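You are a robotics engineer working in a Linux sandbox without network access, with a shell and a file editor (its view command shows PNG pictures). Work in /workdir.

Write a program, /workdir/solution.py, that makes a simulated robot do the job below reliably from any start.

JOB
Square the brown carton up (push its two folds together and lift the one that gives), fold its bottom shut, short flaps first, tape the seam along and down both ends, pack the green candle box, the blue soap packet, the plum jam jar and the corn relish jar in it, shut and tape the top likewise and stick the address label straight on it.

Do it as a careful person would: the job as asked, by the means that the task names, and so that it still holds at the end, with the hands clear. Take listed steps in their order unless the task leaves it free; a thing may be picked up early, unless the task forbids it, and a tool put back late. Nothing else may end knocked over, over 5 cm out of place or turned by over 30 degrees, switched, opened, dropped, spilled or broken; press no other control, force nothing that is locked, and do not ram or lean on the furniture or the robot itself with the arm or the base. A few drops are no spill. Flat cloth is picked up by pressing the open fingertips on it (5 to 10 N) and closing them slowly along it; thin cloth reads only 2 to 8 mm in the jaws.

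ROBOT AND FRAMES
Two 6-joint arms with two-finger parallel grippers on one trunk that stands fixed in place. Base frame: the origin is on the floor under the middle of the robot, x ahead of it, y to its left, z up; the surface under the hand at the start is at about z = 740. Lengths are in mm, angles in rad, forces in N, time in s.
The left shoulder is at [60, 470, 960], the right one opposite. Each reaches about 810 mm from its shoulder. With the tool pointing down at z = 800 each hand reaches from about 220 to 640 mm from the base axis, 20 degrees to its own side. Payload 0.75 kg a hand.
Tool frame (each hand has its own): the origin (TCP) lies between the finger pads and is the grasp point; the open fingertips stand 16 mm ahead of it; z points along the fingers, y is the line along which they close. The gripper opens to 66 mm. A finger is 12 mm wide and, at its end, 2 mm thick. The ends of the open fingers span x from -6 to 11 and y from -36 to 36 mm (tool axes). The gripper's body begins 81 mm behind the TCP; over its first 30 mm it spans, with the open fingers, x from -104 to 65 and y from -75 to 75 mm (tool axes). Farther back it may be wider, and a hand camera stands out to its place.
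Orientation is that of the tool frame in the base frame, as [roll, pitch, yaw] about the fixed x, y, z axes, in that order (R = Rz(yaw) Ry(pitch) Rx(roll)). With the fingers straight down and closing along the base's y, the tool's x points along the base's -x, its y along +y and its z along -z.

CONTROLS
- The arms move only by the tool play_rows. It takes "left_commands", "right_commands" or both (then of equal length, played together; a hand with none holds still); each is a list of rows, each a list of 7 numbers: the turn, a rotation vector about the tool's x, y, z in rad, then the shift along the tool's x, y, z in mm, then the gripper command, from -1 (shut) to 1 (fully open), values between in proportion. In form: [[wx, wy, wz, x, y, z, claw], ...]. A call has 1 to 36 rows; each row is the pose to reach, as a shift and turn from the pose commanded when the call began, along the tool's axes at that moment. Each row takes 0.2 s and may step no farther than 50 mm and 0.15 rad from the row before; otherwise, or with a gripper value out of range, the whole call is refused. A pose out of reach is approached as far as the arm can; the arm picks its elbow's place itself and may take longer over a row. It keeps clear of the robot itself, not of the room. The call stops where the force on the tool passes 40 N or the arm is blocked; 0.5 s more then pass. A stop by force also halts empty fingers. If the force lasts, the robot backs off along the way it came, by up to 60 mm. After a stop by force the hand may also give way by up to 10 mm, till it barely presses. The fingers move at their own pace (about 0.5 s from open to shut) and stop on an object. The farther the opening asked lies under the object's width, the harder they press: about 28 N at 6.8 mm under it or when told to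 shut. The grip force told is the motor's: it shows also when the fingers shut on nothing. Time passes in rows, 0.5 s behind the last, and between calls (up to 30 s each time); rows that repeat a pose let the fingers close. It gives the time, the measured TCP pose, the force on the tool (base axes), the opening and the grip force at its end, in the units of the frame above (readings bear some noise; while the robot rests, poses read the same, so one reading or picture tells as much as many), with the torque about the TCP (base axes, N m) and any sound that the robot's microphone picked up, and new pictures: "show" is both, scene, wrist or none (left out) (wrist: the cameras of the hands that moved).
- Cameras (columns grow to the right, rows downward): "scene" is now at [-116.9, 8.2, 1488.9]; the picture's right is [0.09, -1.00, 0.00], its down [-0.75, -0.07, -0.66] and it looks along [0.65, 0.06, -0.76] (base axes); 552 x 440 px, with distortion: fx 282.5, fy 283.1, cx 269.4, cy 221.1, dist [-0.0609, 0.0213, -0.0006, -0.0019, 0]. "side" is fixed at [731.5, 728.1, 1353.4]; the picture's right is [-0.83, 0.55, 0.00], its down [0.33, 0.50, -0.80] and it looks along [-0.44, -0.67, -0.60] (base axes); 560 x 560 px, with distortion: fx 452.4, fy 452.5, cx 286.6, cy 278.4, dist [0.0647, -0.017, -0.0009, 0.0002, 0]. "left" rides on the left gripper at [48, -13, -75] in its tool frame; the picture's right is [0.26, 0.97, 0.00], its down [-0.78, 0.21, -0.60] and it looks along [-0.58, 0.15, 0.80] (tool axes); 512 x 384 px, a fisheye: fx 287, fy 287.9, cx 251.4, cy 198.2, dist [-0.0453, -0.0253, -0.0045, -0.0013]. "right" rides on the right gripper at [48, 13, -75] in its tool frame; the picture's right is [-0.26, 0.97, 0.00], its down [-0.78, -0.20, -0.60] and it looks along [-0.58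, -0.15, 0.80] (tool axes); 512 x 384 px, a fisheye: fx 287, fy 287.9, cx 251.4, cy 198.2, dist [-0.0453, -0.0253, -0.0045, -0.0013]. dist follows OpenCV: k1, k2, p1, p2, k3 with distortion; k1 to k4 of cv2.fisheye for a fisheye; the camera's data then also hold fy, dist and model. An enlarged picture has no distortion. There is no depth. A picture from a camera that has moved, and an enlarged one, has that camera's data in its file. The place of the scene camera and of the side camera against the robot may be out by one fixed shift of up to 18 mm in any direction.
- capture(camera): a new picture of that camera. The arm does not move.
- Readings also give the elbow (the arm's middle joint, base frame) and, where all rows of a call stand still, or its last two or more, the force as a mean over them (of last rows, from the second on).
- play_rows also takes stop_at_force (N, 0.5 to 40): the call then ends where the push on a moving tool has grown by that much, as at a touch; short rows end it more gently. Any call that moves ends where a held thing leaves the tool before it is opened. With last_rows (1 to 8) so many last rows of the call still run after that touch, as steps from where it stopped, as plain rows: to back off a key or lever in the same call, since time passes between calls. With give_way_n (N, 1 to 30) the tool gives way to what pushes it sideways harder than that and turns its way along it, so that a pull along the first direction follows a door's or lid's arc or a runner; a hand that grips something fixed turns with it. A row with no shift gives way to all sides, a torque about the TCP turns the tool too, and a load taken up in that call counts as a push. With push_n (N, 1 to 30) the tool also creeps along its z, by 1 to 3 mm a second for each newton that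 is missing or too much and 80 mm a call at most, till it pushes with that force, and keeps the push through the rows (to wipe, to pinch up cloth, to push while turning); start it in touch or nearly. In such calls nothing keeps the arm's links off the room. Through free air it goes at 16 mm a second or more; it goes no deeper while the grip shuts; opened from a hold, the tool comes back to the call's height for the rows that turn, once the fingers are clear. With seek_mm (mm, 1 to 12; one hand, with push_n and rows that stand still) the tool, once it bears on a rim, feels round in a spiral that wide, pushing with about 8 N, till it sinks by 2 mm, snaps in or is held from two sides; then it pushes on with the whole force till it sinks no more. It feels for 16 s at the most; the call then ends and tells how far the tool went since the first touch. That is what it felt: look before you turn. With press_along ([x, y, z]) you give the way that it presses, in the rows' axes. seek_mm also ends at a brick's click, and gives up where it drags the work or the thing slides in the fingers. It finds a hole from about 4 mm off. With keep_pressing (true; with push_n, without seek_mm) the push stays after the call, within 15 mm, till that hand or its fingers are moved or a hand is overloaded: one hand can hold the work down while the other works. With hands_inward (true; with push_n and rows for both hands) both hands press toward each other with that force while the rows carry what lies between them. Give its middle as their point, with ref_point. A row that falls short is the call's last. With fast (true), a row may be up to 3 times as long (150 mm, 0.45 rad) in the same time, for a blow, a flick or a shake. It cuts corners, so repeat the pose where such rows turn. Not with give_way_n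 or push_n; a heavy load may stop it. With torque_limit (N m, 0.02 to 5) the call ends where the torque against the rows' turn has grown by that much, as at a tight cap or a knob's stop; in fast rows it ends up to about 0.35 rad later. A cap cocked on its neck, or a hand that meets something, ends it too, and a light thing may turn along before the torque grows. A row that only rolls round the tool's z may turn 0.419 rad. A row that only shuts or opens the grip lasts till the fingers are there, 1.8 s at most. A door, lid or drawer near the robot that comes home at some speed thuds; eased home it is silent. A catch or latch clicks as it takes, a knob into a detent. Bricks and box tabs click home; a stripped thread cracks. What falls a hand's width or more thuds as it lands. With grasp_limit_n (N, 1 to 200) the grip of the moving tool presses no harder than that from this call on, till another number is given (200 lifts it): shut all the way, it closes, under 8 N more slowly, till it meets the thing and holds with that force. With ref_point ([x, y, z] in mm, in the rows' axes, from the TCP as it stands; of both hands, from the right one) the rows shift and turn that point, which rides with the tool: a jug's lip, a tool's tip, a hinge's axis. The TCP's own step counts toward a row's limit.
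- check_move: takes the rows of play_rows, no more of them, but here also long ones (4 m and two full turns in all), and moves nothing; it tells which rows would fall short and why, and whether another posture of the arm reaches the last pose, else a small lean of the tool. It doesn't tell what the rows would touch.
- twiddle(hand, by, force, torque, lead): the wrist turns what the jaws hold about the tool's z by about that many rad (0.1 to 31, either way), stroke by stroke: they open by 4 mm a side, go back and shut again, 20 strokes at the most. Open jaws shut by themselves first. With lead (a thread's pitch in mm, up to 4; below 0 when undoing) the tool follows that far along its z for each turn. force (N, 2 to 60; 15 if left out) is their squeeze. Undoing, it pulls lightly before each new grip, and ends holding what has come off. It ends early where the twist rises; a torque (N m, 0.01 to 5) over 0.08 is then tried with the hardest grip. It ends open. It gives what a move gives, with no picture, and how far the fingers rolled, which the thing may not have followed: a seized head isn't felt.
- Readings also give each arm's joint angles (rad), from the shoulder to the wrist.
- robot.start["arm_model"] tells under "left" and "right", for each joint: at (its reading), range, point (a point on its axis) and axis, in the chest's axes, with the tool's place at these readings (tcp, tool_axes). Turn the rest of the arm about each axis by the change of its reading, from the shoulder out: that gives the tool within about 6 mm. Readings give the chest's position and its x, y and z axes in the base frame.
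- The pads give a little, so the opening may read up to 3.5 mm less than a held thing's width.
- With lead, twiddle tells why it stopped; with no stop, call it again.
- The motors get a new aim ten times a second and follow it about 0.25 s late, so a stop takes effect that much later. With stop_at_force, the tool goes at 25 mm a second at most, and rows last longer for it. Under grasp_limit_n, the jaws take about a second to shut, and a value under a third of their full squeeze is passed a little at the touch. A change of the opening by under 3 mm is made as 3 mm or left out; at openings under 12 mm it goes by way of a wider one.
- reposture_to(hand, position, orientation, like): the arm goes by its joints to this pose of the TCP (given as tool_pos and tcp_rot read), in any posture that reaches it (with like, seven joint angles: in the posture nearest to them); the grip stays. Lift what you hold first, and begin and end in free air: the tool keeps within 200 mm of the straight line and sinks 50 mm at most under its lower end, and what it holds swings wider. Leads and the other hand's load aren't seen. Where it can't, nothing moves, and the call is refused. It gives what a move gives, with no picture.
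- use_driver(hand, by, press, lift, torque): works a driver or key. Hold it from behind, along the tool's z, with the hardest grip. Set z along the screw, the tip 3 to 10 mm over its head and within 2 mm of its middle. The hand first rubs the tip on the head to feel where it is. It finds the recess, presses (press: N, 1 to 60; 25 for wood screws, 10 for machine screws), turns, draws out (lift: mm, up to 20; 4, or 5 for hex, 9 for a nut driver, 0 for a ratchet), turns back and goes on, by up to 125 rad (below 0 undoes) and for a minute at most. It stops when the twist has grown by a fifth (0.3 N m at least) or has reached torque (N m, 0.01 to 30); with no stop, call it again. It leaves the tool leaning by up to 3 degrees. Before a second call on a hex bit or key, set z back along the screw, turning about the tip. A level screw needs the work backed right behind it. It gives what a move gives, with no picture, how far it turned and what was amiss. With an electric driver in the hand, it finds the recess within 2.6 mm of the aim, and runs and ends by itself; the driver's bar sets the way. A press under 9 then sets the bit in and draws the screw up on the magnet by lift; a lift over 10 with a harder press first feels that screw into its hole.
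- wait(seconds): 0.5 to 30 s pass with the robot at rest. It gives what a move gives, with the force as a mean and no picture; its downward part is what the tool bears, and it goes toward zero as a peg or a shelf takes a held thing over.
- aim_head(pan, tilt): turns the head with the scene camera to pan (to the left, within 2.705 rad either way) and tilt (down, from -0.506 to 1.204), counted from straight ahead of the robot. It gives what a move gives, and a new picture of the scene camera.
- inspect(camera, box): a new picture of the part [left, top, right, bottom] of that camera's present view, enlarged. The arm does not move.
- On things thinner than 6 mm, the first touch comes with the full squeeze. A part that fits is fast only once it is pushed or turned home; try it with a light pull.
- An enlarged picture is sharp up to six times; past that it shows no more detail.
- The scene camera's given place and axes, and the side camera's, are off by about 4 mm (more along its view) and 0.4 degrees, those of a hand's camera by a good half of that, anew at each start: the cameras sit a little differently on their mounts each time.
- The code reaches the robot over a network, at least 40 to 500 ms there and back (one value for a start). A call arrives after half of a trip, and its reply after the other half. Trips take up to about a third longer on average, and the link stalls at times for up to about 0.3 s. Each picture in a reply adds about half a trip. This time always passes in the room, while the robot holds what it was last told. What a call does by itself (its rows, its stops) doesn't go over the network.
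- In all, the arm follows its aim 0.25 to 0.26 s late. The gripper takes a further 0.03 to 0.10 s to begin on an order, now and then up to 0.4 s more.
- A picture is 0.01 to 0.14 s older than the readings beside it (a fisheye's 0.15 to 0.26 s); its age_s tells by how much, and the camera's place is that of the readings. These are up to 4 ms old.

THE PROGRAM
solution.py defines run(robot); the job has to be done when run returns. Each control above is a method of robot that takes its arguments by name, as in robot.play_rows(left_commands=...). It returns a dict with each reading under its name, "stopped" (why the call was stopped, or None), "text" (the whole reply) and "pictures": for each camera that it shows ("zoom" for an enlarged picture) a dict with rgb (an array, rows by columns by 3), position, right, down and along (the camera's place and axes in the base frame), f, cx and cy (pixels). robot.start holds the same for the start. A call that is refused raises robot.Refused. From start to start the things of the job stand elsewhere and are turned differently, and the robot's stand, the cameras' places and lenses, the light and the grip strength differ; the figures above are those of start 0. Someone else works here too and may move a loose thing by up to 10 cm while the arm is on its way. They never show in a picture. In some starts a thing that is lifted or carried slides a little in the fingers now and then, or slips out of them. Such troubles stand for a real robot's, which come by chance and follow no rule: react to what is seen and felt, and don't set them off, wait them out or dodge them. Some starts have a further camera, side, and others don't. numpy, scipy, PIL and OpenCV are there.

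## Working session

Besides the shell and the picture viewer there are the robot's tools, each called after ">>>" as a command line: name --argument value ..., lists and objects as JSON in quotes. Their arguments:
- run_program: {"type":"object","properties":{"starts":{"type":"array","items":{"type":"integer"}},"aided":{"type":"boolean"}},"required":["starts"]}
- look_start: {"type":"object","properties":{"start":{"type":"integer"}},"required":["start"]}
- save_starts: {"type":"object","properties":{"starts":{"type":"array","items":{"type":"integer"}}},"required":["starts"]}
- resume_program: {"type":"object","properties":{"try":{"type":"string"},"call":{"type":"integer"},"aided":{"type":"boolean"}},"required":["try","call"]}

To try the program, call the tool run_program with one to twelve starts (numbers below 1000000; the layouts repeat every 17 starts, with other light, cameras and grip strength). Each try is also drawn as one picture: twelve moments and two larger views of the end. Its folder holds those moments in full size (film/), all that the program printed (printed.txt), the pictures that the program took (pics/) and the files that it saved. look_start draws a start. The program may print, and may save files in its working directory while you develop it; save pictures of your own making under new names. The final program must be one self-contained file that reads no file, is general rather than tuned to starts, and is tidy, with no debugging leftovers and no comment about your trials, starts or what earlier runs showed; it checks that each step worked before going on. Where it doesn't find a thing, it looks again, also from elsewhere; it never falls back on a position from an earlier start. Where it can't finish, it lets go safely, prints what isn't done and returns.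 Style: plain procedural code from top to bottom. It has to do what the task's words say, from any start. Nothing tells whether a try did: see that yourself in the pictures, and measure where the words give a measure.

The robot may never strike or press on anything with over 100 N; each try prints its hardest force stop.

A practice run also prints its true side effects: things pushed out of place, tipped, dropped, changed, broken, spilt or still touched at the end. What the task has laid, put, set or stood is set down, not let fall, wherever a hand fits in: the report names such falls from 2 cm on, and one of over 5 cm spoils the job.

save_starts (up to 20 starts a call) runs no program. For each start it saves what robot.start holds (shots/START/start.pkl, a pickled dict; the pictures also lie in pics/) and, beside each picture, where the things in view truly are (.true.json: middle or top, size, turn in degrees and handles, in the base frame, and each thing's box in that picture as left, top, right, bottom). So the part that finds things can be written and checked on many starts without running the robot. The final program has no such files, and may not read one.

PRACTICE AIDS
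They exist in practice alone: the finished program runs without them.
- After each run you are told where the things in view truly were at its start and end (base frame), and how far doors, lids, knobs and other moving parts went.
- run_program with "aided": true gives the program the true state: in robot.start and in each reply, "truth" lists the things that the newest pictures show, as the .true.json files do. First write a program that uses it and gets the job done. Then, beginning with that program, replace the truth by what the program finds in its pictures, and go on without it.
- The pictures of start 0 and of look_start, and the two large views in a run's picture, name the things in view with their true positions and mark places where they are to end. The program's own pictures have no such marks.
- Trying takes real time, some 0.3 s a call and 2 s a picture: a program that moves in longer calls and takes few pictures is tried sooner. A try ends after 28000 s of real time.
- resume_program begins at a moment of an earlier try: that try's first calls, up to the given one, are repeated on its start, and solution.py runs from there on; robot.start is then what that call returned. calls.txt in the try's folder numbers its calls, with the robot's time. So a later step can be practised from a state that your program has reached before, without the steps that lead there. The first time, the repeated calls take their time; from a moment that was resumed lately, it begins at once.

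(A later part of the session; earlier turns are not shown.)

>>> run_program --starts '[272,273,274,275,276,277,278,279,280,281,282,283]'

```text
start 272: the program ran to its end; ended at 1146 s after 630 calls; force stops 0; side effects: none; picture: runs/149_start272/film.png
truly, at the start (base frame, mm): brown carton middle [330.0, 102.0, 742.0], turned -85.0 degrees; green candle box middle [404.0, 404.0, 760.0], turned -83.0 degrees; brown carton inside top [286.0, 98.0, 828.0], turned -85.0 degrees; blue soap packet middle [418.0, 279.0, 755.0], turned 7.0 degrees; plum jam jar middle [293.0, 464.0, 773.0], turned -162.0 degrees; corn relish jar middle [319.0, 370.0, 773.0], turned -106.0 degrees; address label middle [419.0, -360.0, 815.0], turned -74.0 degrees; brown carton back bottom flap middle [252.0, -75.0, 752.0], turned to 0.0 degrees (shut 90.0, open 0.0); brown carton front bottom flap middle [237.0, 94.0, 742.0], turned to 0.0 degrees (shut 90.0, open 0.0); brown carton back wall middle [345.0, -67.0, 752.0], turned to 178.0 degrees (shut 90.0, open 0.0); brown carton left bottom flap middle [237.0, 129.0, 749.0], turned to 0.0 degrees (shut 90.0, open 0.0); brown carton left wall middle [327.0, 137.0, 749.0], turned to 2.0 degrees (shut 90.0, open 0.0); brown carton back top flap middle [439.0, -58.0, 752.0], turned to 0.0 degrees (shut 90.0, open 0.0); brown carton front top flap middle [423.0, 111.0, 742.0], turned to 0.0 degrees (shut 90.0, open 0.0); brown carton left top flap middle [416.0, 146.0, 749.0], turned to 0.0 degrees (shut 90.0, open 0.0); red tape gun middle [596.0, 426.0, 769.0], turned -77.0 degrees
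truly, at the end (base frame, mm): brown carton middle [309.0, 81.0, 792.0], turned 40.0 degrees; green candle box middle [423.0, -4.0, 767.0], turned 40.0 degrees; brown carton inside top [365.0, 15.0, 748.0], turned 40.0 degrees; blue soap packet middle [423.0, -8.0, 802.0], turned 40.0 degrees; plum jam jar middle [399.0, 75.0, 781.0], turned 148.0 degrees; corn relish jar middle [349.0, 28.0, 777.0], turned -99.0 degrees; address label middle [396.0, -14.0, 845.0], turned -47.0 degrees; label feeder middle [444.0, -353.0, 777.0], turned -74.0 degrees
truly, parts that move: brown carton back bottom flap turns from 90 (shut) to 0 (open) degrees: 0 at the start, -12.8 to 90.5 on the way, 90 at the end; brown carton front bottom flap turns from 90 (shut) to 0 (open) degrees: 0 at the start, -1.2 to 90.6 on the way, 90 at the end; brown carton back wall turns from 90 (shut) to 0 (open) degrees: 178 at the start, 45 to 178 on the way, 90.5 at the end; brown carton left bottom flap turns from 90 (shut) to 0 (open) degrees: 0 at the start, 0 to 172 on the way, 91.5 at the end; brown carton left wall turns from 90 (shut) to 0 (open) degrees: 2 at the start, 2 to 135 on the way, 89.5 at the end; brown carton back top flap turns from 90 (shut) to 0 (open) degrees: 0 at the start, -76.9 to 90.3 on the way, 90.2 at the end; brown carton front top flap turns from 90 (shut) to 0 (open) degrees: 0 at the start, -84.1 to 90.3 on the way, 90 at the end; brown carton left top flap turns from 90 (shut) to 0 (open) degrees: 0 at the start, 0 to 159.7 on the way, 92.3 at the end
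The carton is packed, taped and labelled.

start 273: the program ran to its end; ended at 1273 s after 575 calls; force stops 0; side effects: none; picture: runs/149_start273/film.png
truly, at the start (base frame, mm): brown carton middle [415.0, 105.0, 742.0], turned -90.0 degrees; green candle box middle [333.0, 484.0, 760.0], turned -99.0 degrees; brown carton inside top [370.0, 105.0, 828.0], turned -90.0 degrees; blue soap packet middle [410.0, 298.0, 755.0], turned -4.0 degrees; plum jam jar middle [335.0, 375.0, 773.0], turned 77.0 degrees; corn relish jar middle [324.0, 295.0, 773.0], turned -175.0 degrees; address label middle [495.0, -300.0, 815.0], turned -90.0 degrees; brown carton front bottom flap middle [321.0, 105.0, 742.0], turned to 0.0 degrees (shut 90.0, open 0.0); brown carton back bottom flap middle [321.0, -65.0, 752.0], turned to 0.0 degrees (shut 90.0, open 0.0); brown carton left bottom flap middle [325.0, 140.0, 749.0], turned to 0.0 degrees (shut 90.0, open 0.0); brown carton back wall middle [415.0, -65.0, 752.0], turned to 178.0 degrees (shut 90.0, open 0.0); brown carton left wall middle [415.0, 140.0, 749.0], turned to 2.0 degrees (shut 90.0, open 0.0); red tape gun middle [550.0, 406.0, 769.0], turned -82.0 degrees; brown carton front top flap middle [509.0, 105.0, 742.0], turned to 0.0 degrees (shut 90.0, open 0.0); brown carton back top flap middle [509.0, -65.0, 752.0], turned to 0.0 degrees (shut 90.0, open 0.0); brown carton left top flap middle [505.0, 140.0, 749.0], turned to 0.0 degrees (shut 90.0, open 0.0)
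truly, at the end (base frame, mm): brown carton middle [307.0, 86.0, 792.0], turned 39.0 degrees; green candle box middle [420.0, 0.0, 767.0], turned 41.0 degrees; brown carton inside top [362.0, 19.0, 748.0], turned 39.0 degrees; blue soap packet middle [424.0, -6.0, 802.0], turned 41.0 degrees; plum jam jar middle [400.0, 80.0, 781.0], turned 26.0 degrees; corn relish jar middle [347.0, 30.0, 777.0], turned -168.0 degrees; address label middle [393.0, -11.0, 845.0], turned -50.0 degrees; red tape gun middle [551.0, 400.0, 769.0], turned -82.0 degrees
truly, parts that move: brown carton front bottom flap turns from 90 (shut) to 0 (open) degrees: 0 at the start, -0.8 to 90.4 on the way, 90 at the end; brown carton back bottom flap turns from 90 (shut) to 0 (open) degrees: 0 at the start, -12.8 to 90.3 on the way, 90 at the end; brown carton left bottom flap turns from 90 (shut) to 0 (open) degrees: 0 at the start, 0 to 172 on the way, 91.7 at the end; brown carton back wall turns from 90 (shut) to 0 (open) degrees: 178 at the start, 45 to 178 on the way, 92.3 at the end; brown carton left wall turns from 90 (shut) to 0 (open) degrees: 2 at the start, 2 to 135 on the way, 87.7 at the end; brown carton front top flap turns from 90 (shut) to 0 (open) degrees: 0 at the start, -83.2 to 90.3 on the way, 90.1 at the end; brown carton back top flap turns from 90 (shut) to 0 (open) degrees: 0 at the start, -78.1 to 90.3 on the way, 90.2 at the end; brown carton left top flap turns from 90 (shut) to 0 (open) degrees: 0 at the start, 0 to 159.7 on the way, 93.2 at the end
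The carton is packed, taped and labelled.

start 274: the program ran to its end; ended at 1127 s after 600 calls; force stops 0; side effects: none; picture: runs/149_start274/film.png
truly, at the start (base frame, mm): brown carton middle [426.0, 11.0, 742.0], turned -86.0 degrees; green candle box middle [463.0, 357.0, 760.0], turned -48.0 degrees; brown carton inside top [382.0, 7.0, 828.0], turned -86.0 degrees; blue soap packet middle [468.0, 209.0, 755.0], turned 14.0 degrees; plum jam jar middle [332.0, 316.0, 773.0], turned -75.0 degrees; corn relish jar middle [377.0, 233.0, 773.0], turned -95.0 degrees; address label middle [472.0, -403.0, 815.0], turned -129.0 degrees; brown carton back bottom flap middle [345.0, -166.0, 752.0], turned to 0.0 degrees (shut 90.0, open 0.0); red tape gun middle [609.0, 350.0, 769.0], turned -82.0 degrees; brown carton front bottom flap middle [332.0, 4.0, 742.0], turned to 0.0 degrees (shut 90.0, open 0.0); brown carton back wall middle [439.0, -159.0, 752.0], turned to 178.0 degrees (shut 90.0, open 0.0); brown carton left bottom flap middle [334.0, 39.0, 749.0], turned to 0.0 degrees (shut 90.0, open 0.0); brown carton left wall middle [423.0, 46.0, 749.0], turned to 2.0 degrees (shut 90.0, open 0.0); brown carton back top flap middle [532.0, -152.0, 752.0], turned to 0.0 degrees (shut 90.0, open 0.0); brown carton front top flap middle [520.0, 17.0, 742.0], turned to 0.0 degrees (shut 90.0, open 0.0); brown carton left top flap middle [513.0, 52.0, 749.0], turned to 0.0 degrees (shut 90.0, open 0.0)
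truly, at the end (base frame, mm): brown carton middle [334.0, 71.0, 792.0], turned 45.0 degrees; green candle box middle [454.0, -3.0, 767.0], turned 45.0 degrees; brown carton inside top [395.0, 9.0, 748.0], turned 45.0 degrees; blue soap packet middle [457.0, -14.0, 802.0], turned -136.0 degrees; corn relish jar middle [376.0, 18.0, 777.0], turned -78.0 degrees; address label middle [430.0, -20.0, 845.0], turned -45.0 degrees; label feeder middle [493.0, -419.0, 777.0], turned -129.0 degrees
truly, parts that move: brown carton back bottom flap turns from 90 (shut) to 0 (open) degrees: 0 at the start, -12.8 to 90.4 on the way, 90 at the end; brown carton front bottom flap turns from 90 (shut) to 0 (open) degrees: 0 at the start, -1.1 to 90.6 on the way, 90 at the end; brown carton back wall turns from 90 (shut) to 0 (open) degrees: 178 at the start, 45 to 178 on the way, 89.4 at the end; brown carton left bottom flap turns from 90 (shut) to 0 (open) degrees: 0 at the start, 0 to 172 on the way, 89.7 at the end; brown carton left wall turns from 90 (shut) to 0 (open) degrees: 2 at the start, 2 to 135 on the way, 90.6 at the end; brown carton back top flap turns from 90 (shut) to 0 (open) degrees: 0 at the start, -81.1 to 90.3 on the way, 90.2 at the end; brown carton front top flap turns from 90 (shut) to 0 (open) degrees: 0 at the start, -84.8 to 90.3 on the way, 90.1 at the end; brown carton left top flap turns from 90 (shut) to 0 (open) degrees: 0 at the start, 0 to 163.7 on the way, 92.8 at the end
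The carton is packed, taped and labelled.

start 275: the program ran to its end; ended at 1122 s after 599 calls; force stops 0; side effects: none; picture: runs/149_start275/film.png
truly, at the start (base frame, mm): brown carton middle [415.0, 5.0, 742.0], turned -90.0 degrees; green candle box middle [415.0, 325.0, 760.0], turned 98.0 degrees; brown carton inside top [370.0, 5.0, 828.0], turned -90.0 degrees; blue soap packet middle [410.0, 198.0, 755.0], turned -4.0 degrees; plum jam jar middle [311.0, 368.0, 773.0], turned 159.0 degrees; corn relish jar middle [305.0, 205.0, 773.0], turned -90.0 degrees; address label middle [495.0, -400.0, 815.0], turned -90.0 degrees; brown carton back bottom flap middle [321.0, -165.0, 752.0], turned to 0.0 degrees (shut 90.0, open 0.0); brown carton back wall middle [415.0, -165.0, 752.0], turned to 178.0 degrees (shut 90.0, open 0.0); brown carton front bottom flap middle [321.0, 5.0, 742.0], turned to 0.0 degrees (shut 90.0, open 0.0); brown carton left bottom flap middle [325.0, 40.0, 749.0], turned to 0.0 degrees (shut 90.0, open 0.0); brown carton left wall middle [415.0, 40.0, 749.0], turned to 2.0 degrees (shut 90.0, open 0.0); brown carton back top flap middle [509.0, -165.0, 752.0], turned to 0.0 degrees (shut 90.0, open 0.0); brown carton front top flap middle [509.0, 5.0, 742.0], turned to 0.0 degrees (shut 90.0, open 0.0); brown carton left top flap middle [505.0, 40.0, 749.0], turned to 0.0 degrees (shut 90.0, open 0.0); label feeder middle [521.0, -400.0, 777.0], turned -90.0 degrees
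truly, at the end (base frame, mm): brown carton middle [321.0, 80.0, 792.0], turned 43.0 degrees; green candle box middle [448.0, 4.0, 767.0], turned 44.0 degrees; brown carton inside top [381.0, 17.0, 748.0], turned 43.0 degrees; blue soap packet middle [455.0, 0.0, 802.0], turned -136.0 degrees; plum jam jar middle [419.0, 74.0, 781.0], turned 82.0 degrees; corn relish jar middle [364.0, 31.0, 777.0], turned -77.0 degrees; address label middle [415.0, -9.0, 845.0], turned -46.0 degrees; label feeder middle [521.0, -400.0, 777.0], turned -90.0 degrees
truly, parts that move: brown carton back bottom flap turns from 90 (shut) to 0 (open) degrees: 0 at the start, -13.2 to 90.4 on the way, 90 at the end; brown carton back wall turns from 90 (shut) to 0 (open) degrees: 178 at the start, 45 to 178 on the way, 90.7 at the end; brown carton front bottom flap turns from 90 (shut) to 0 (open) degrees: 0 at the start, -0.4 to 90.5 on the way, 90 at the end; brown carton left bottom flap turns from 90 (shut) to 0 (open) degrees: 0 at the start, 0 to 172 on the way, 89.7 at the end; brown carton left wall turns from 90 (shut) to 0 (open) degrees: 2 at the start, 2 to 135 on the way, 89.3 at the end; brown carton back top flap turns from 90 (shut) to 0 (open) degrees: 0 at the start, -78.4 to 90.2 on the way, 90.2 at the end; brown carton front top flap turns from 90 (shut) to 0 (open) degrees: 0 at the start, -82 to 90.3 on the way, 90.1 at the end; brown carton left top flap turns from 90 (shut) to 0 (open) degrees: 0 at the start, 0 to 163.5 on the way, 94.5 at the end
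The carton is packed, taped and labelled.

start 276: the program ran to its end; ended at 1338 s after 690 calls; force stops 0; side effects: none; picture: runs/149_start276/film.png
truly, at the start (base frame, mm): brown carton middle [339.0, 39.0, 742.0], turned -77.0 degrees; green candle box middle [309.0, 364.0, 760.0], turned -99.0 degrees; brown carton inside top [296.0, 29.0, 828.0], turned -77.0 degrees; blue soap packet middle [314.0, 245.0, 755.0], turned 4.0 degrees; plum jam jar middle [228.0, 348.0, 773.0], turned 45.0 degrees; corn relish jar middle [223.0, 235.0, 773.0], turned -61.0 degrees; address label middle [408.0, -361.0, 815.0], turned -88.0 degrees; brown carton back wall middle [378.0, -127.0, 752.0], turned to 178.0 degrees (shut 90.0, open 0.0); brown carton back bottom flap middle [286.0, -148.0, 752.0], turned to 0.0 degrees (shut 90.0, open 0.0); brown carton back top flap middle [469.0, -105.0, 752.0], turned to 0.0 degrees (shut 90.0, open 0.0); brown carton left wall middle [331.0, 73.0, 749.0], turned to 2.0 degrees (shut 90.0, open 0.0); brown carton front bottom flap middle [248.0, 17.0, 742.0], turned to 0.0 degrees (shut 90.0, open 0.0); brown carton front top flap middle [431.0, 60.0, 742.0], turned to 0.0 degrees (shut 90.0, open 0.0); brown carton left bottom flap middle [244.0, 53.0, 749.0], turned to 0.0 degrees (shut 90.0, open 0.0); brown carton left top flap middle [419.0, 93.0, 749.0], turned to 0.0 degrees (shut 90.0, open 0.0); red tape gun middle [451.0, 422.0, 769.0], turned -97.0 degrees
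truly, at the end (base frame, mm): brown carton middle [327.0, 73.0, 792.0], turned 45.0 degrees; green candle box middle [450.0, -1.0, 767.0], turned 46.0 degrees; brown carton inside top [388.0, 11.0, 748.0], turned 45.0 degrees; blue soap packet middle [456.0, -6.0, 802.0], turned -133.0 degrees; plum jam jar middle [424.0, 77.0, 781.0], turned -89.0 degrees; corn relish jar middle [373.0, 24.0, 777.0], turned -15.0 degrees; address label middle [423.0, -14.0, 845.0], turned -45.0 degrees; label feeder middle [434.0, -360.0, 777.0], turned -88.0 degrees; red tape gun middle [454.0, 415.0, 769.0], turned -98.0 degrees
truly, parts that move: brown carton back wall turns from 90 (shut) to 0 (open) degrees: 178 at the start, 45 to 178 on the way, 91.9 at the end; brown carton back bottom flap turns from 90 (shut) to 0 (open) degrees: 0 at the start, -12.9 to 90.3 on the way, 90 at the end; brown carton back top flap turns from 90 (shut) to 0 (open) degrees: 0 at the start, -78.6 to 90.4 on the way, 90.2 at the end; brown carton left wall turns from 90 (shut) to 0 (open) degrees: 2 at the start, 2 to 135 on the way, 88.1 at the end; brown carton front bottom flap turns from 90 (shut) to 0 (open) degrees: 0 at the start, -1.5 to 90.5 on the way, 90 at the end; brown carton front top flap turns from 90 (shut) to 0 (open) degrees: 0 at the start, -83.7 to 90.3 on the way, 90.1 at the end; brown carton left bottom flap turns from 90 (shut) to 0 (open) degrees: 0 at the start, 0 to 172 on the way, 92.9 at the end; brown carton left top flap turns from 90 (shut) to 0 (open) degrees: 0 at the start, 0 to 161.1 on the way, 91.5 at the end
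seal: stopped in row 5 (left hand): the arm was blocked; the commanded pose is now the measured one
The carton is packed, taped and labelled.

start 277: the program ran to its end; ended at 1105 s after 596 calls; force stops 0; side effects: none; picture: runs/149_start277/film.png
truly, at the start (base frame, mm): brown carton middle [315.0, 105.0, 742.0], turned -90.0 degrees; green candle box middle [301.0, 426.0, 760.0], turned 119.0 degrees; brown carton inside top [270.0, 105.0, 828.0], turned -90.0 degrees; blue soap packet middle [302.0, 311.0, 755.0], turned -111.0 degrees; plum jam jar middle [205.0, 405.0, 773.0], turned -90.0 degrees; corn relish jar middle [205.0, 305.0, 773.0], turned -90.0 degrees; address label middle [395.0, -300.0, 815.0], turned -90.0 degrees; label feeder middle [421.0, -300.0, 777.0], turned -90.0 degrees; red tape gun middle [450.0, 406.0, 769.0], turned -82.0 degrees; brown carton left wall middle [315.0, 140.0, 749.0], turned to 2.0 degrees (shut 90.0, open 0.0); brown carton left bottom flap middle [225.0, 140.0, 749.0], turned to 0.0 degrees (shut 90.0, open 0.0); brown carton left top flap middle [405.0, 140.0, 749.0], turned to 0.0 degrees (shut 90.0, open 0.0)
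truly, at the end (base frame, mm): brown carton middle [300.0, 91.0, 792.0], turned 47.0 degrees; green candle box middle [431.0, 26.0, 767.0], turned 48.0 degrees; brown carton inside top [363.0, 32.0, 748.0], turned 47.0 degrees; blue soap packet middle [440.0, 24.0, 802.0], turned 49.0 degrees; plum jam jar middle [395.0, 101.0, 781.0], turned 137.0 degrees; corn relish jar middle [342.0, 46.0, 777.0], turned -43.0 degrees; address label middle [396.0, 5.0, 845.0], turned -41.0 degrees; red tape gun middle [453.0, 435.0, 769.0], turned -91.0 degrees; label feeder middle [421.0, -300.0, 777.0], turned -90.0 degrees
truly, parts that move: brown carton left wall turns from 90 (shut) to 0 (open) degrees: 2 at the start, 2 to 135 on the way, 89.6 at the end; brown carton left bottom flap turns from 90 (shut) to 0 (open) degrees: 0 at the start, 0 to 172 on the way, 89.7 at the end; brown carton left top flap turns from 90 (shut) to 0 (open) degrees: 0 at the start, 0 to 161.2 on the way, 91.2 at the end; brown carton front top flap turns from 90 (shut) to 0 (open) degrees: 0 at the start, -83.7 to 90.3 on the way, 90.1 at the end; brown carton front bottom flap turns from 90 (shut) to 0 (open) degrees: 0 at the start, -0.4 to 90.5 on the way, 90 at the end; brown carton back wall turns from 90 (shut) to 0 (open) degrees: 178 at the start, 45 to 178 on the way, 90.4 at the end; brown carton back top flap turns from 90 (shut) to 0 (open) degrees: 0 at the start, -80 to 90.3 on the way, 90.2 at the end; brown carton right top flap turns from 90 (shut) to 0 (open) degrees: -0 at the start, -0.2 to 103.7 on the way, 89.9 at the end
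The carton is packed, taped and labelled.

start 278: the program ran to its end; ended at 1146 s after 627 calls; force stops 0; side effects: none; picture: runs/149_start278/film.png
truly, at the start (base frame, mm): brown carton middle [306.0, -20.0, 742.0], turned -93.0 degrees; green candle box middle [287.0, 407.0, 760.0], turned 162.0 degrees; brown carton inside top [262.0, -18.0, 828.0], turned -93.0 degrees; blue soap packet middle [327.0, 176.0, 755.0], turned 84.0 degrees; plum jam jar middle [253.0, 296.0, 773.0], turned 9.0 degrees; corn relish jar middle [242.0, 206.0, 773.0], turned -81.0 degrees; address label middle [434.0, -411.0, 815.0], turned -126.0 degrees; brown carton left top flap middle [398.0, 11.0, 749.0], turned to 0.0 degrees (shut 90.0, open 0.0); brown carton front top flap middle [400.0, -24.0, 742.0], turned to 0.0 degrees (shut 90.0, open 0.0); brown carton left wall middle [308.0, 15.0, 749.0], turned to 2.0 degrees (shut 90.0, open 0.0); brown carton back top flap middle [392.0, -194.0, 752.0], turned to 0.0 degrees (shut 90.0, open 0.0); brown carton back wall middle [298.0, -189.0, 752.0], turned to 178.0 degrees (shut 90.0, open 0.0); brown carton left bottom flap middle [218.0, 20.0, 749.0], turned to 0.0 degrees (shut 90.0, open 0.0); brown carton front bottom flap middle [213.0, -15.0, 742.0], turned to 0.0 degrees (shut 90.0, open 0.0); brown carton right top flap middle [386.0, -229.0, 745.0], turned to -0.0 degrees (shut 90.0, open 0.0); brown carton back bottom flap middle [204.0, -185.0, 752.0], turned to 0.0 degrees (shut 90.0, open 0.0)
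truly, at the end (base frame, mm): brown carton middle [328.0, 82.0, 792.0], turned 42.0 degrees; green candle box middle [456.0, 6.0, 767.0], turned 42.0 degrees; brown carton inside top [387.0, 18.0, 748.0], turned 42.0 degrees; blue soap packet middle [450.0, -4.0, 801.0], turned -137.0 degrees; plum jam jar middle [425.0, 83.0, 781.0], turned -156.0 degrees; corn relish jar middle [376.0, 39.0, 777.0], turned -66.0 degrees; address label middle [424.0, -9.0, 845.0], turned -47.0 degrees; label feeder middle [455.0, -426.0, 777.0], turned -126.0 degrees; red tape gun middle [493.0, 316.0, 769.0], turned -81.0 degrees
truly, parts that move: brown carton left top flap turns from 90 (shut) to 0 (open) degrees: 0 at the start, 0 to 163.7 on the way, 92.5 at the end; brown carton front top flap turns from 90 (shut) to 0 (open) degrees: 0 at the start, -82.7 to 90.3 on the way, 90.1 at the end; brown carton left wall turns from 90 (shut) to 0 (open) degrees: 2 at the start, 2 to 135 on the way, 87.7 at the end; brown carton back top flap turns from 90 (shut) to 0 (open) degrees: 0 at the start, -82.1 to 90.3 on the way, 90.3 at the end; brown carton back wall turns from 90 (shut) to 0 (open) degrees: 178 at the start, 45 to 178 on the way, 92.3 at the end; brown carton left bottom flap turns from 90 (shut) to 0 (open) degrees: 0 at the start, 0 to 171.7 on the way, 89.7 at the end; brown carton front bottom flap turns from 90 (shut) to 0 (open) degrees: 0 at the start, -0.5 to 90.3 on the way, 90 at the end; brown carton right top flap turns from 90 (shut) to 0 (open) degrees: -0 at the start, -0 to 101 on the way, 90 at the end
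The carton is packed, taped and labelled.

start 279: the program ran to its end; ended at 1205 s after 578 calls; force stops 0; side effects: none; picture: runs/149_start279/film.png
truly, at the start (base frame, mm): brown carton middle [403.0, 64.0, 742.0], turned -90.0 degrees; green candle box middle [413.0, 453.0, 760.0], turned -109.0 degrees; brown carton inside top [358.0, 64.0, 828.0], turned -90.0 degrees; blue soap packet middle [441.0, 319.0, 755.0], turned -40.0 degrees; plum jam jar middle [288.0, 420.0, 773.0], turned -90.0 degrees; corn relish jar middle [305.0, 323.0, 773.0], turned -60.0 degrees; address label middle [471.0, -297.0, 815.0], turned -98.0 degrees; brown carton back bottom flap middle [307.0, -105.0, 752.0], turned to 0.0 degrees (shut 90.0, open 0.0); brown carton back wall middle [401.0, -106.0, 752.0], turned to 178.0 degrees (shut 90.0, open 0.0); brown carton front bottom flap middle [309.0, 65.0, 742.0], turned to 0.0 degrees (shut 90.0, open 0.0); brown carton left bottom flap middle [313.0, 100.0, 749.0], turned to 0.0 degrees (shut 90.0, open 0.0); brown carton left wall middle [403.0, 99.0, 749.0], turned to 2.0 degrees (shut 90.0, open 0.0); brown carton back top flap middle [495.0, -107.0, 752.0], turned to 0.0 degrees (shut 90.0, open 0.0); brown carton front top flap middle [496.0, 63.0, 742.0], turned to 0.0 degrees (shut 90.0, open 0.0); brown carton left top flap middle [493.0, 98.0, 749.0], turned to 0.0 degrees (shut 90.0, open 0.0); label feeder middle [497.0, -300.0, 777.0], turned -98.0 degrees
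truly, at the end (base frame, mm): brown carton middle [316.0, 79.0, 792.0], turned 45.0 degrees; green candle box middle [442.0, 1.0, 767.0], turned 46.0 degrees; brown carton inside top [377.0, 17.0, 748.0], turned 45.0 degrees; blue soap packet middle [449.0, 1.0, 802.0], turned -134.0 degrees; plum jam jar middle [410.0, 76.0, 781.0], turned -135.0 degrees; corn relish jar middle [356.0, 28.0, 777.0], turned -14.0 degrees; address label middle [407.0, -11.0, 845.0], turned -45.0 degrees; label feeder middle [497.0, -300.0, 777.0], turned -98.0 degrees; red tape gun middle [588.0, 432.0, 769.0], turned -94.0 degrees
truly, parts that move: brown carton back bottom flap turns from 90 (shut) to 0 (open) degrees: 0 at the start, -18.3 to 90.4 on the way, 90 at the end; brown carton back wall turns from 90 (shut) to 0 (open) degrees: 178 at the start, 45 to 178 on the way, 88.8 at the end; brown carton front bottom flap turns from 90 (shut) to 0 (open) degrees: 0 at the start, -0.8 to 90.4 on the way, 90 at the end; brown carton left bottom flap turns from 90 (shut) to 0 (open) degrees: 0 at the start, 0 to 172 on the way, 89.7 at the end; brown carton left wall turns from 90 (shut) to 0 (open) degrees: 2 at the start, 2 to 135 on the way, 91.1 at the end; brown carton back top flap turns from 90 (shut) to 0 (open) degrees: 0 at the start, -80.1 to 90.3 on the way, 90.3 at the end; brown carton front top flap turns from 90 (shut) to 0 (open) degrees: 0 at the start, -84.3 to 90.3 on the way, 90.1 at the end; brown carton left top flap turns from 90 (shut) to 0 (open) degrees: 0 at the start, 0 to 160.3 on the way, 93 at the end
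The carton is packed, taped and labelled.

start 280: the program ran to its end; ended at 1048 s after 554 calls; force stops 0; side effects: none; picture: runs/149_start280/film.png
truly, at the start (base frame, mm): brown carton middle [447.0, -31.0, 742.0], turned -68.0 degrees; green candle box middle [499.0, 329.0, 760.0], turned -92.0 degrees; brown carton inside top [405.0, -47.0, 828.0], turned -68.0 degrees; blue soap packet middle [513.0, 203.0, 755.0], turned 61.0 degrees; plum jam jar middle [382.0, 314.0, 773.0], turned -113.0 degrees; corn relish jar middle [398.0, 206.0, 773.0], turned -77.0 degrees; address label middle [656.0, -368.0, 815.0], turned -80.0 degrees; brown carton back bottom flap middle [422.0, -223.0, 752.0], turned to 0.0 degrees (shut 90.0, open 0.0); brown carton front bottom flap middle [359.0, -65.0, 742.0], turned to 0.0 degrees (shut 90.0, open 0.0); brown carton right bottom flap middle [439.0, -254.0, 745.0], turned to -0.0 degrees (shut 90.0, open 0.0); brown carton back wall middle [509.0, -188.0, 752.0], turned to 178.0 degrees (shut 90.0, open 0.0); brown carton left bottom flap middle [350.0, -31.0, 749.0], turned to 0.0 degrees (shut 90.0, open 0.0); brown carton right wall middle [522.0, -221.0, 745.0], turned to 2.0 degrees (shut 90.0, open 0.0); brown carton left wall middle [434.0, 2.0, 749.0], turned to 2.0 degrees (shut 90.0, open 0.0); brown carton back top flap middle [596.0, -154.0, 752.0], turned to 0.0 degrees (shut 90.0, open 0.0); brown carton front top flap middle [534.0, 4.0, 742.0], turned to 0.0 degrees (shut 90.0, open 0.0)
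truly, at the end (base frame, mm): brown carton middle [343.0, 64.0, 792.0], turned 43.0 degrees; green candle box middle [463.0, -13.0, 767.0], turned -139.0 degrees; brown carton inside top [401.0, 1.0, 748.0], turned 43.0 degrees; blue soap packet middle [471.0, -20.0, 802.0], turned -137.0 degrees; plum jam jar middle [439.0, 60.0, 781.0], turned -127.0 degrees; corn relish jar middle [388.0, 17.0, 777.0], turned -64.0 degrees; address label middle [428.0, -31.0, 845.0], turned -48.0 degrees
truly, parts that move: brown carton back bottom flap turns from 90 (shut) to 0 (open) degrees: 0 at the start, -13.7 to 90.3 on the way, 90 at the end; brown carton front bottom flap turns from 90 (shut) to 0 (open) degrees: 0 at the start, -0.7 to 90.4 on the way, 90 at the end; brown carton right bottom flap turns from 90 (shut) to 0 (open) degrees: -0 at the start, -0 to 172 on the way, 89.7 at the end; brown carton back wall turns from 90 (shut) to 0 (open) degrees: 178 at the start, 45 to 178 on the way, 92.2 at the end; brown carton left bottom flap turns from 90 (shut) to 0 (open) degrees: 0 at the start, 0 to 170.4 on the way, 89.7 at the end; brown carton right wall turns from 90 (shut) to 0 (open) degrees: 2 at the start, 2 to 135 on the way, 87.8 at the end; brown carton left wall turns from 90 (shut) to 0 (open) degrees: 2 at the start, 2 to 135 on the way, 87.8 at the end; brown carton back top flap turns from 90 (shut) to 0 (open) degrees: 0 at the start, -79.5 to 90.3 on the way, 90.2 at the end
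The carton is packed, taped and labelled.

start 281: the program ran to its end; ended at 1230 s after 612 calls; force stops 0; side effects: none; picture: runs/149_start281/film.png
truly, at the start (base frame, mm): brown carton middle [466.0, -82.0, 742.0], turned -109.0 degrees; green candle box middle [473.0, 333.0, 760.0], turned -102.0 degrees; brown carton inside top [424.0, -68.0, 828.0], turned -109.0 degrees; blue soap packet middle [472.0, 110.0, 755.0], turned -12.0 degrees; plum jam jar middle [369.0, 322.0, 773.0], turned -14.0 degrees; corn relish jar middle [360.0, 135.0, 773.0], turned 38.0 degrees; address label middle [574.0, -412.0, 815.0], turned -79.0 degrees; brown carton left bottom flap middle [392.0, -20.0, 749.0], turned to 0.0 degrees (shut 90.0, open 0.0); brown carton front bottom flap middle [377.0, -52.0, 742.0], turned to 0.0 degrees (shut 90.0, open 0.0); brown carton back bottom flap middle [322.0, -213.0, 752.0], turned to 0.0 degrees (shut 90.0, open 0.0); brown carton left wall middle [477.0, -49.0, 749.0], turned to 2.0 degrees (shut 90.0, open 0.0); red tape gun middle [631.0, 281.0, 769.0], turned -76.0 degrees; brown carton back wall middle [411.0, -243.0, 752.0], turned to 178.0 degrees (shut 90.0, open 0.0); brown carton right wall middle [400.0, -276.0, 745.0], turned to 2.0 degrees (shut 90.0, open 0.0); brown carton left top flap middle [562.0, -78.0, 749.0], turned to 0.0 degrees (shut 90.0, open 0.0); brown carton front top flap middle [555.0, -112.0, 742.0], turned to 0.0 degrees (shut 90.0, open 0.0)
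truly, at the end (base frame, mm): brown carton middle [341.0, 71.0, 792.0], turned 43.0 degrees; green candle box middle [465.0, -2.0, 767.0], turned -136.0 degrees; brown carton inside top [400.0, 8.0, 748.0], turned 43.0 degrees; blue soap packet middle [470.0, -9.0, 802.0], turned -135.0 degrees; plum jam jar middle [434.0, 68.0, 781.0], turned -31.0 degrees; corn relish jar middle [385.0, 21.0, 777.0], turned 81.0 degrees; address label middle [426.0, -23.0, 845.0], turned -46.0 degrees; label feeder middle [599.0, -407.0, 777.0], turned -79.0 degrees
truly, parts that move: brown carton left bottom flap turns from 90 (shut) to 0 (open) degrees: 0 at the start, 0 to 171.9 on the way, 89.7 at the end; brown carton front bottom flap turns from 90 (shut) to 0 (open) degrees: 0 at the start, -0.6 to 90.4 on the way, 90 at the end; brown carton back bottom flap turns from 90 (shut) to 0 (open) degrees: 0 at the start, -12.9 to 90.4 on the way, 90 at the end; brown carton left wall turns from 90 (shut) to 0 (open) degrees: 2 at the start, 2 to 135 on the way, 90.3 at the end; brown carton back wall turns from 90 (shut) to 0 (open) degrees: 178 at the start, 45 to 178 on the way, 89.7 at the end; brown carton right wall turns from 90 (shut) to 0 (open) degrees: 2 at the start, 2 to 135 on the way, 90.3 at the end; brown carton left top flap turns from 90 (shut) to 0 (open) degrees: 0 at the start, 0 to 163.6 on the way, 93.1 at the end; brown carton front top flap turns from 90 (shut) to 0 (open) degrees: 0 at the start, -84 to 90.3 on the way, 90.1 at the end
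The carton is packed, taped and labelled.

start 282: the program ran to its end; ended at 1084 s after 599 calls; force stops 0; side effects: none; picture: runs/149_start282/film.png
truly, at the start (base frame, mm): brown carton middle [458.0, -57.0, 742.0], turned -93.0 degrees; green candle box middle [422.0, 253.0, 760.0], turned -20.0 degrees; brown carton inside top [413.0, -55.0, 828.0], turned -93.0 degrees; blue soap packet middle [459.0, 398.0, 755.0], turned 127.0 degrees; plum jam jar middle [347.0, 357.0, 773.0], turned 126.0 degrees; corn relish jar middle [340.0, 148.0, 773.0], turned -83.0 degrees; address label middle [463.0, -422.0, 815.0], turned -121.0 degrees; brown carton front bottom flap middle [364.0, -53.0, 742.0], turned to 0.0 degrees (shut 90.0, open 0.0); brown carton left bottom flap middle [369.0, -18.0, 749.0], turned to 0.0 degrees (shut 90.0, open 0.0); brown carton back bottom flap middle [356.0, -222.0, 752.0], turned to 0.0 degrees (shut 90.0, open 0.0); brown carton left wall middle [459.0, -22.0, 749.0], turned to 2.0 degrees (shut 90.0, open 0.0); brown carton back wall middle [450.0, -226.0, 752.0], turned to 178.0 degrees (shut 90.0, open 0.0); brown carton right bottom flap middle [359.0, -258.0, 745.0], turned to -0.0 degrees (shut 90.0, open 0.0); brown carton right wall middle [449.0, -262.0, 745.0], turned to 2.0 degrees (shut 90.0, open 0.0); red tape gun middle [620.0, 272.0, 769.0], turned -94.0 degrees; brown carton left top flap middle [549.0, -25.0, 749.0], turned to 0.0 degrees (shut 90.0, open 0.0)
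truly, at the end (base frame, mm): brown carton middle [340.0, 73.0, 792.0], turned 47.0 degrees; green candle box middle [467.0, 5.0, 767.0], turned -134.0 degrees; brown carton inside top [403.0, 13.0, 748.0], turned 47.0 degrees; blue soap packet middle [468.0, -9.0, 801.0], turned 46.0 degrees; plum jam jar middle [432.0, 75.0, 781.0], turned 82.0 degrees; corn relish jar middle [388.0, 25.0, 777.0], turned -98.0 degrees; address label middle [442.0, -10.0, 845.0], turned -44.0 degrees; label feeder middle [485.0, -435.0, 777.0], turned -121.0 degrees
truly, parts that move: brown carton front bottom flap turns from 90 (shut) to 0 (open) degrees: 0 at the start, -1 to 90.6 on the way, 90 at the end; brown carton left bottom flap turns from 90 (shut) to 0 (open) degrees: 0 at the start, 0 to 172 on the way, 89.7 at the end; brown carton back bottom flap turns from 90 (shut) to 0 (open) degrees: 0 at the start, -11.8 to 90.2 on the way, 90 at the end; brown carton left wall turns from 90 (shut) to 0 (open) degrees: 2 at the start, 2 to 135 on the way, 88.6 at the end; brown carton back wall turns from 90 (shut) to 0 (open) degrees: 178 at the start, 45 to 178 on the way, 91.4 at the end; brown carton right bottom flap turns from 90 (shut) to 0 (open) degrees: -0 at the start, -0 to 172 on the way, 89.7 at the end; brown carton right wall turns from 90 (shut) to 0 (open) degrees: 2 at the start, 2 to 135 on the way, 88.6 at the end; brown carton left top flap turns from 90 (shut) to 0 (open) degrees: 0 at the start, 0 to 163.5 on the way, 92.4 at the end
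The carton is packed, taped and labelled.

start 283: the program ran to its end; ended at 1151 s after 605 calls; force stops 0; side effects: none; picture: runs/149_start283/film.png
truly, at the start (base frame, mm): brown carton middle [322.0, 52.0, 742.0], turned -80.0 degrees; green candle box middle [359.0, 437.0, 760.0], turned -92.0 degrees; brown carton inside top [278.0, 45.0, 828.0], turned -80.0 degrees; blue soap packet middle [363.0, 340.0, 755.0], turned -1.0 degrees; plum jam jar middle [282.0, 440.0, 773.0], turned -179.0 degrees; corn relish jar middle [273.0, 312.0, 773.0], turned -25.0 degrees; address label middle [407.0, -308.0, 815.0], turned -123.0 degrees; brown carton left wall middle [316.0, 87.0, 749.0], turned to 2.0 degrees (shut 90.0, open 0.0); brown carton left bottom flap middle [227.0, 72.0, 749.0], turned to 0.0 degrees (shut 90.0, open 0.0); brown carton front bottom flap middle [229.0, 37.0, 742.0], turned to 0.0 degrees (shut 90.0, open 0.0); brown carton left top flap middle [405.0, 102.0, 749.0], turned to 0.0 degrees (shut 90.0, open 0.0); brown carton front top flap middle [414.0, 68.0, 742.0], turned to 0.0 degrees (shut 90.0, open 0.0); brown carton back wall middle [351.0, -115.0, 752.0], turned to 178.0 degrees (shut 90.0, open 0.0); brown carton back bottom flap middle [258.0, -131.0, 752.0], turned to 0.0 degrees (shut 90.0, open 0.0); brown carton back top flap middle [443.0, -99.0, 752.0], turned to 0.0 degrees (shut 90.0, open 0.0); leaflet middle [661.0, 16.0, 873.0], turned -100.0 degrees
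truly, at the end (base frame, mm): brown carton middle [308.0, 89.0, 792.0], turned 42.0 degrees; green candle box middle [426.0, 4.0, 767.0], turned 44.0 degrees; brown carton inside top [366.0, 25.0, 748.0], turned 42.0 degrees; blue soap packet middle [437.0, 13.0, 802.0], turned 45.0 degrees; plum jam jar middle [399.0, 86.0, 781.0], turned 102.0 degrees; corn relish jar middle [351.0, 40.0, 777.0], turned 17.0 degrees; address label middle [401.0, 0.0, 845.0], turned -48.0 degrees; label feeder middle [429.0, -322.0, 777.0], turned -123.0 degrees; red tape gun middle [512.0, 447.0, 769.0], turned -99.0 degrees
truly, parts that move: brown carton left wall turns from 90 (shut) to 0 (open) degrees: 2 at the start, 2 to 135 on the way, 89.8 at the end; brown carton left bottom flap turns from 90 (shut) to 0 (open) degrees: 0 at the start, 0 to 171.3 on the way, 89.7 at the end; brown carton front bottom flap turns from 90 (shut) to 0 (open) degrees: 0 at the start, -0.4 to 90.5 on the way, 90 at the end; brown carton left top flap turns from 90 (shut) to 0 (open) degrees: 0 at the start, 0 to 162.1 on the way, 92 at the end; brown carton front top flap turns from 90 (shut) to 0 (open) degrees: 0 at the start, -86.3 to 90.3 on the way, 90.1 at the end; brown carton back wall turns from 90 (shut) to 0 (open) degrees: 178 at the start, 45 to 178 on the way, 90.2 at the end; brown carton back bottom flap turns from 90 (shut) to 0 (open) degrees: 0 at the start, -12.6 to 90.5 on the way, 90 at the end; brown carton back top flap turns from 90 (shut) to 0 (open) degrees: 0 at the start, -85.4 to 90.4 on the way, 90.2 at the end
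The carton is packed, taped and labelled.
```

```bash
cd /workdir && export OMP_NUM_THREADS=1 && grep -n "log(\|DRY\|truth" solution.py; cat tmp/ends.py | head -30; python3 tmp/ends.py 149; python3 tmp/legs.py 149 | cut -c1-200
```

```text
666:    red, green, blue = cv2.split(np.log(cv2.GaussianBlur(rgb.astype(np.float32), (0, 0), 0.8) + 4))
"""ends.py RUN: tmp/m.png finished cartons; tmp/m2.png tape checks (bottom head, bottom far end, top far end)"""
import sys,glob,json,numpy as np; from PIL import Image, ImageDraw
ds=sorted(glob.glob(f'runs/{sys.argv[1]}_*'))
def tile(f,box,size,tag):
    im=Image.open(f).convert('RGB').crop(box).resize(size,Image.LANCZOS); ImageDraw.Draw(im).text((3,3),tag,fill=(255,255,0)); return im
def sheet(ims,cols,out):
    W,H=ims[0].size; M=Image.new('RGB',(W*cols,H*((len(ims)+cols-1)//cols)))
    for k,im in enumerate(ims): M.paste(im,(k%cols*W,k//cols*H))
    M.save(out)
sheet([tile(sorted(glob.glob(d+'/pics/*zoom.png'))[-2],(110,50,450,400),(340,350),d[-3:]) for d in ds],4,'tmp/m.png')
ims=[]
for d in ds:
    fs=sorted(glob.glob(d+'/pics/*.png')); far=[]
    for i,f in enumerate(fs):
        if f.endswith('left.png') and i>25:
            j=json.load(open(f[:-3]+'json'))
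            if j['along'][1]<-0.55 and j['position'][2]>900 and j['position'][1]<340 and j['along'][2]>-0.72: far.append(i)
    print(d,[fs[i][-12:] for i in far])
    if not far: continue
    ims+=[tile(fs[far[0]+1],(110,50,450,420),(205,215),d[-3:]+' bottom'),tile(fs[far[0]],(100,30,420,365),(205,215),'far end'),tile(fs[far[-1]],(100,30,420,365),(205,215),'top far end')]
sheet(ims,9,'tmp/m2.png')
runs/149_start272 ['352_left.png', '633_left.png']
runs/149_start273 ['317_left.png', '575_left.png']
runs/149_start274 ['352_left.png', '601_left.png']
runs/149_start275 ['334_left.png', '454_left.png', '595_left.png']
runs/149_start276 ['343_left.png', '693_left.png']
runs/149_start277 ['342_left.png', '603_left.png']
runs/149_start278 ['365_left.png', '626_left.png']
runs/149_start279 ['312_left.png', '577_left.png']
runs/149_start280 ['315_left.png', '559_left.png']
runs/149_start281 ['334_left.png', '619_left.png']
runs/149_start282 ['345_left.png', '459_left.png', '606_left.png']
runs/149_start283 ['338_left.png', '605_left.png']
```

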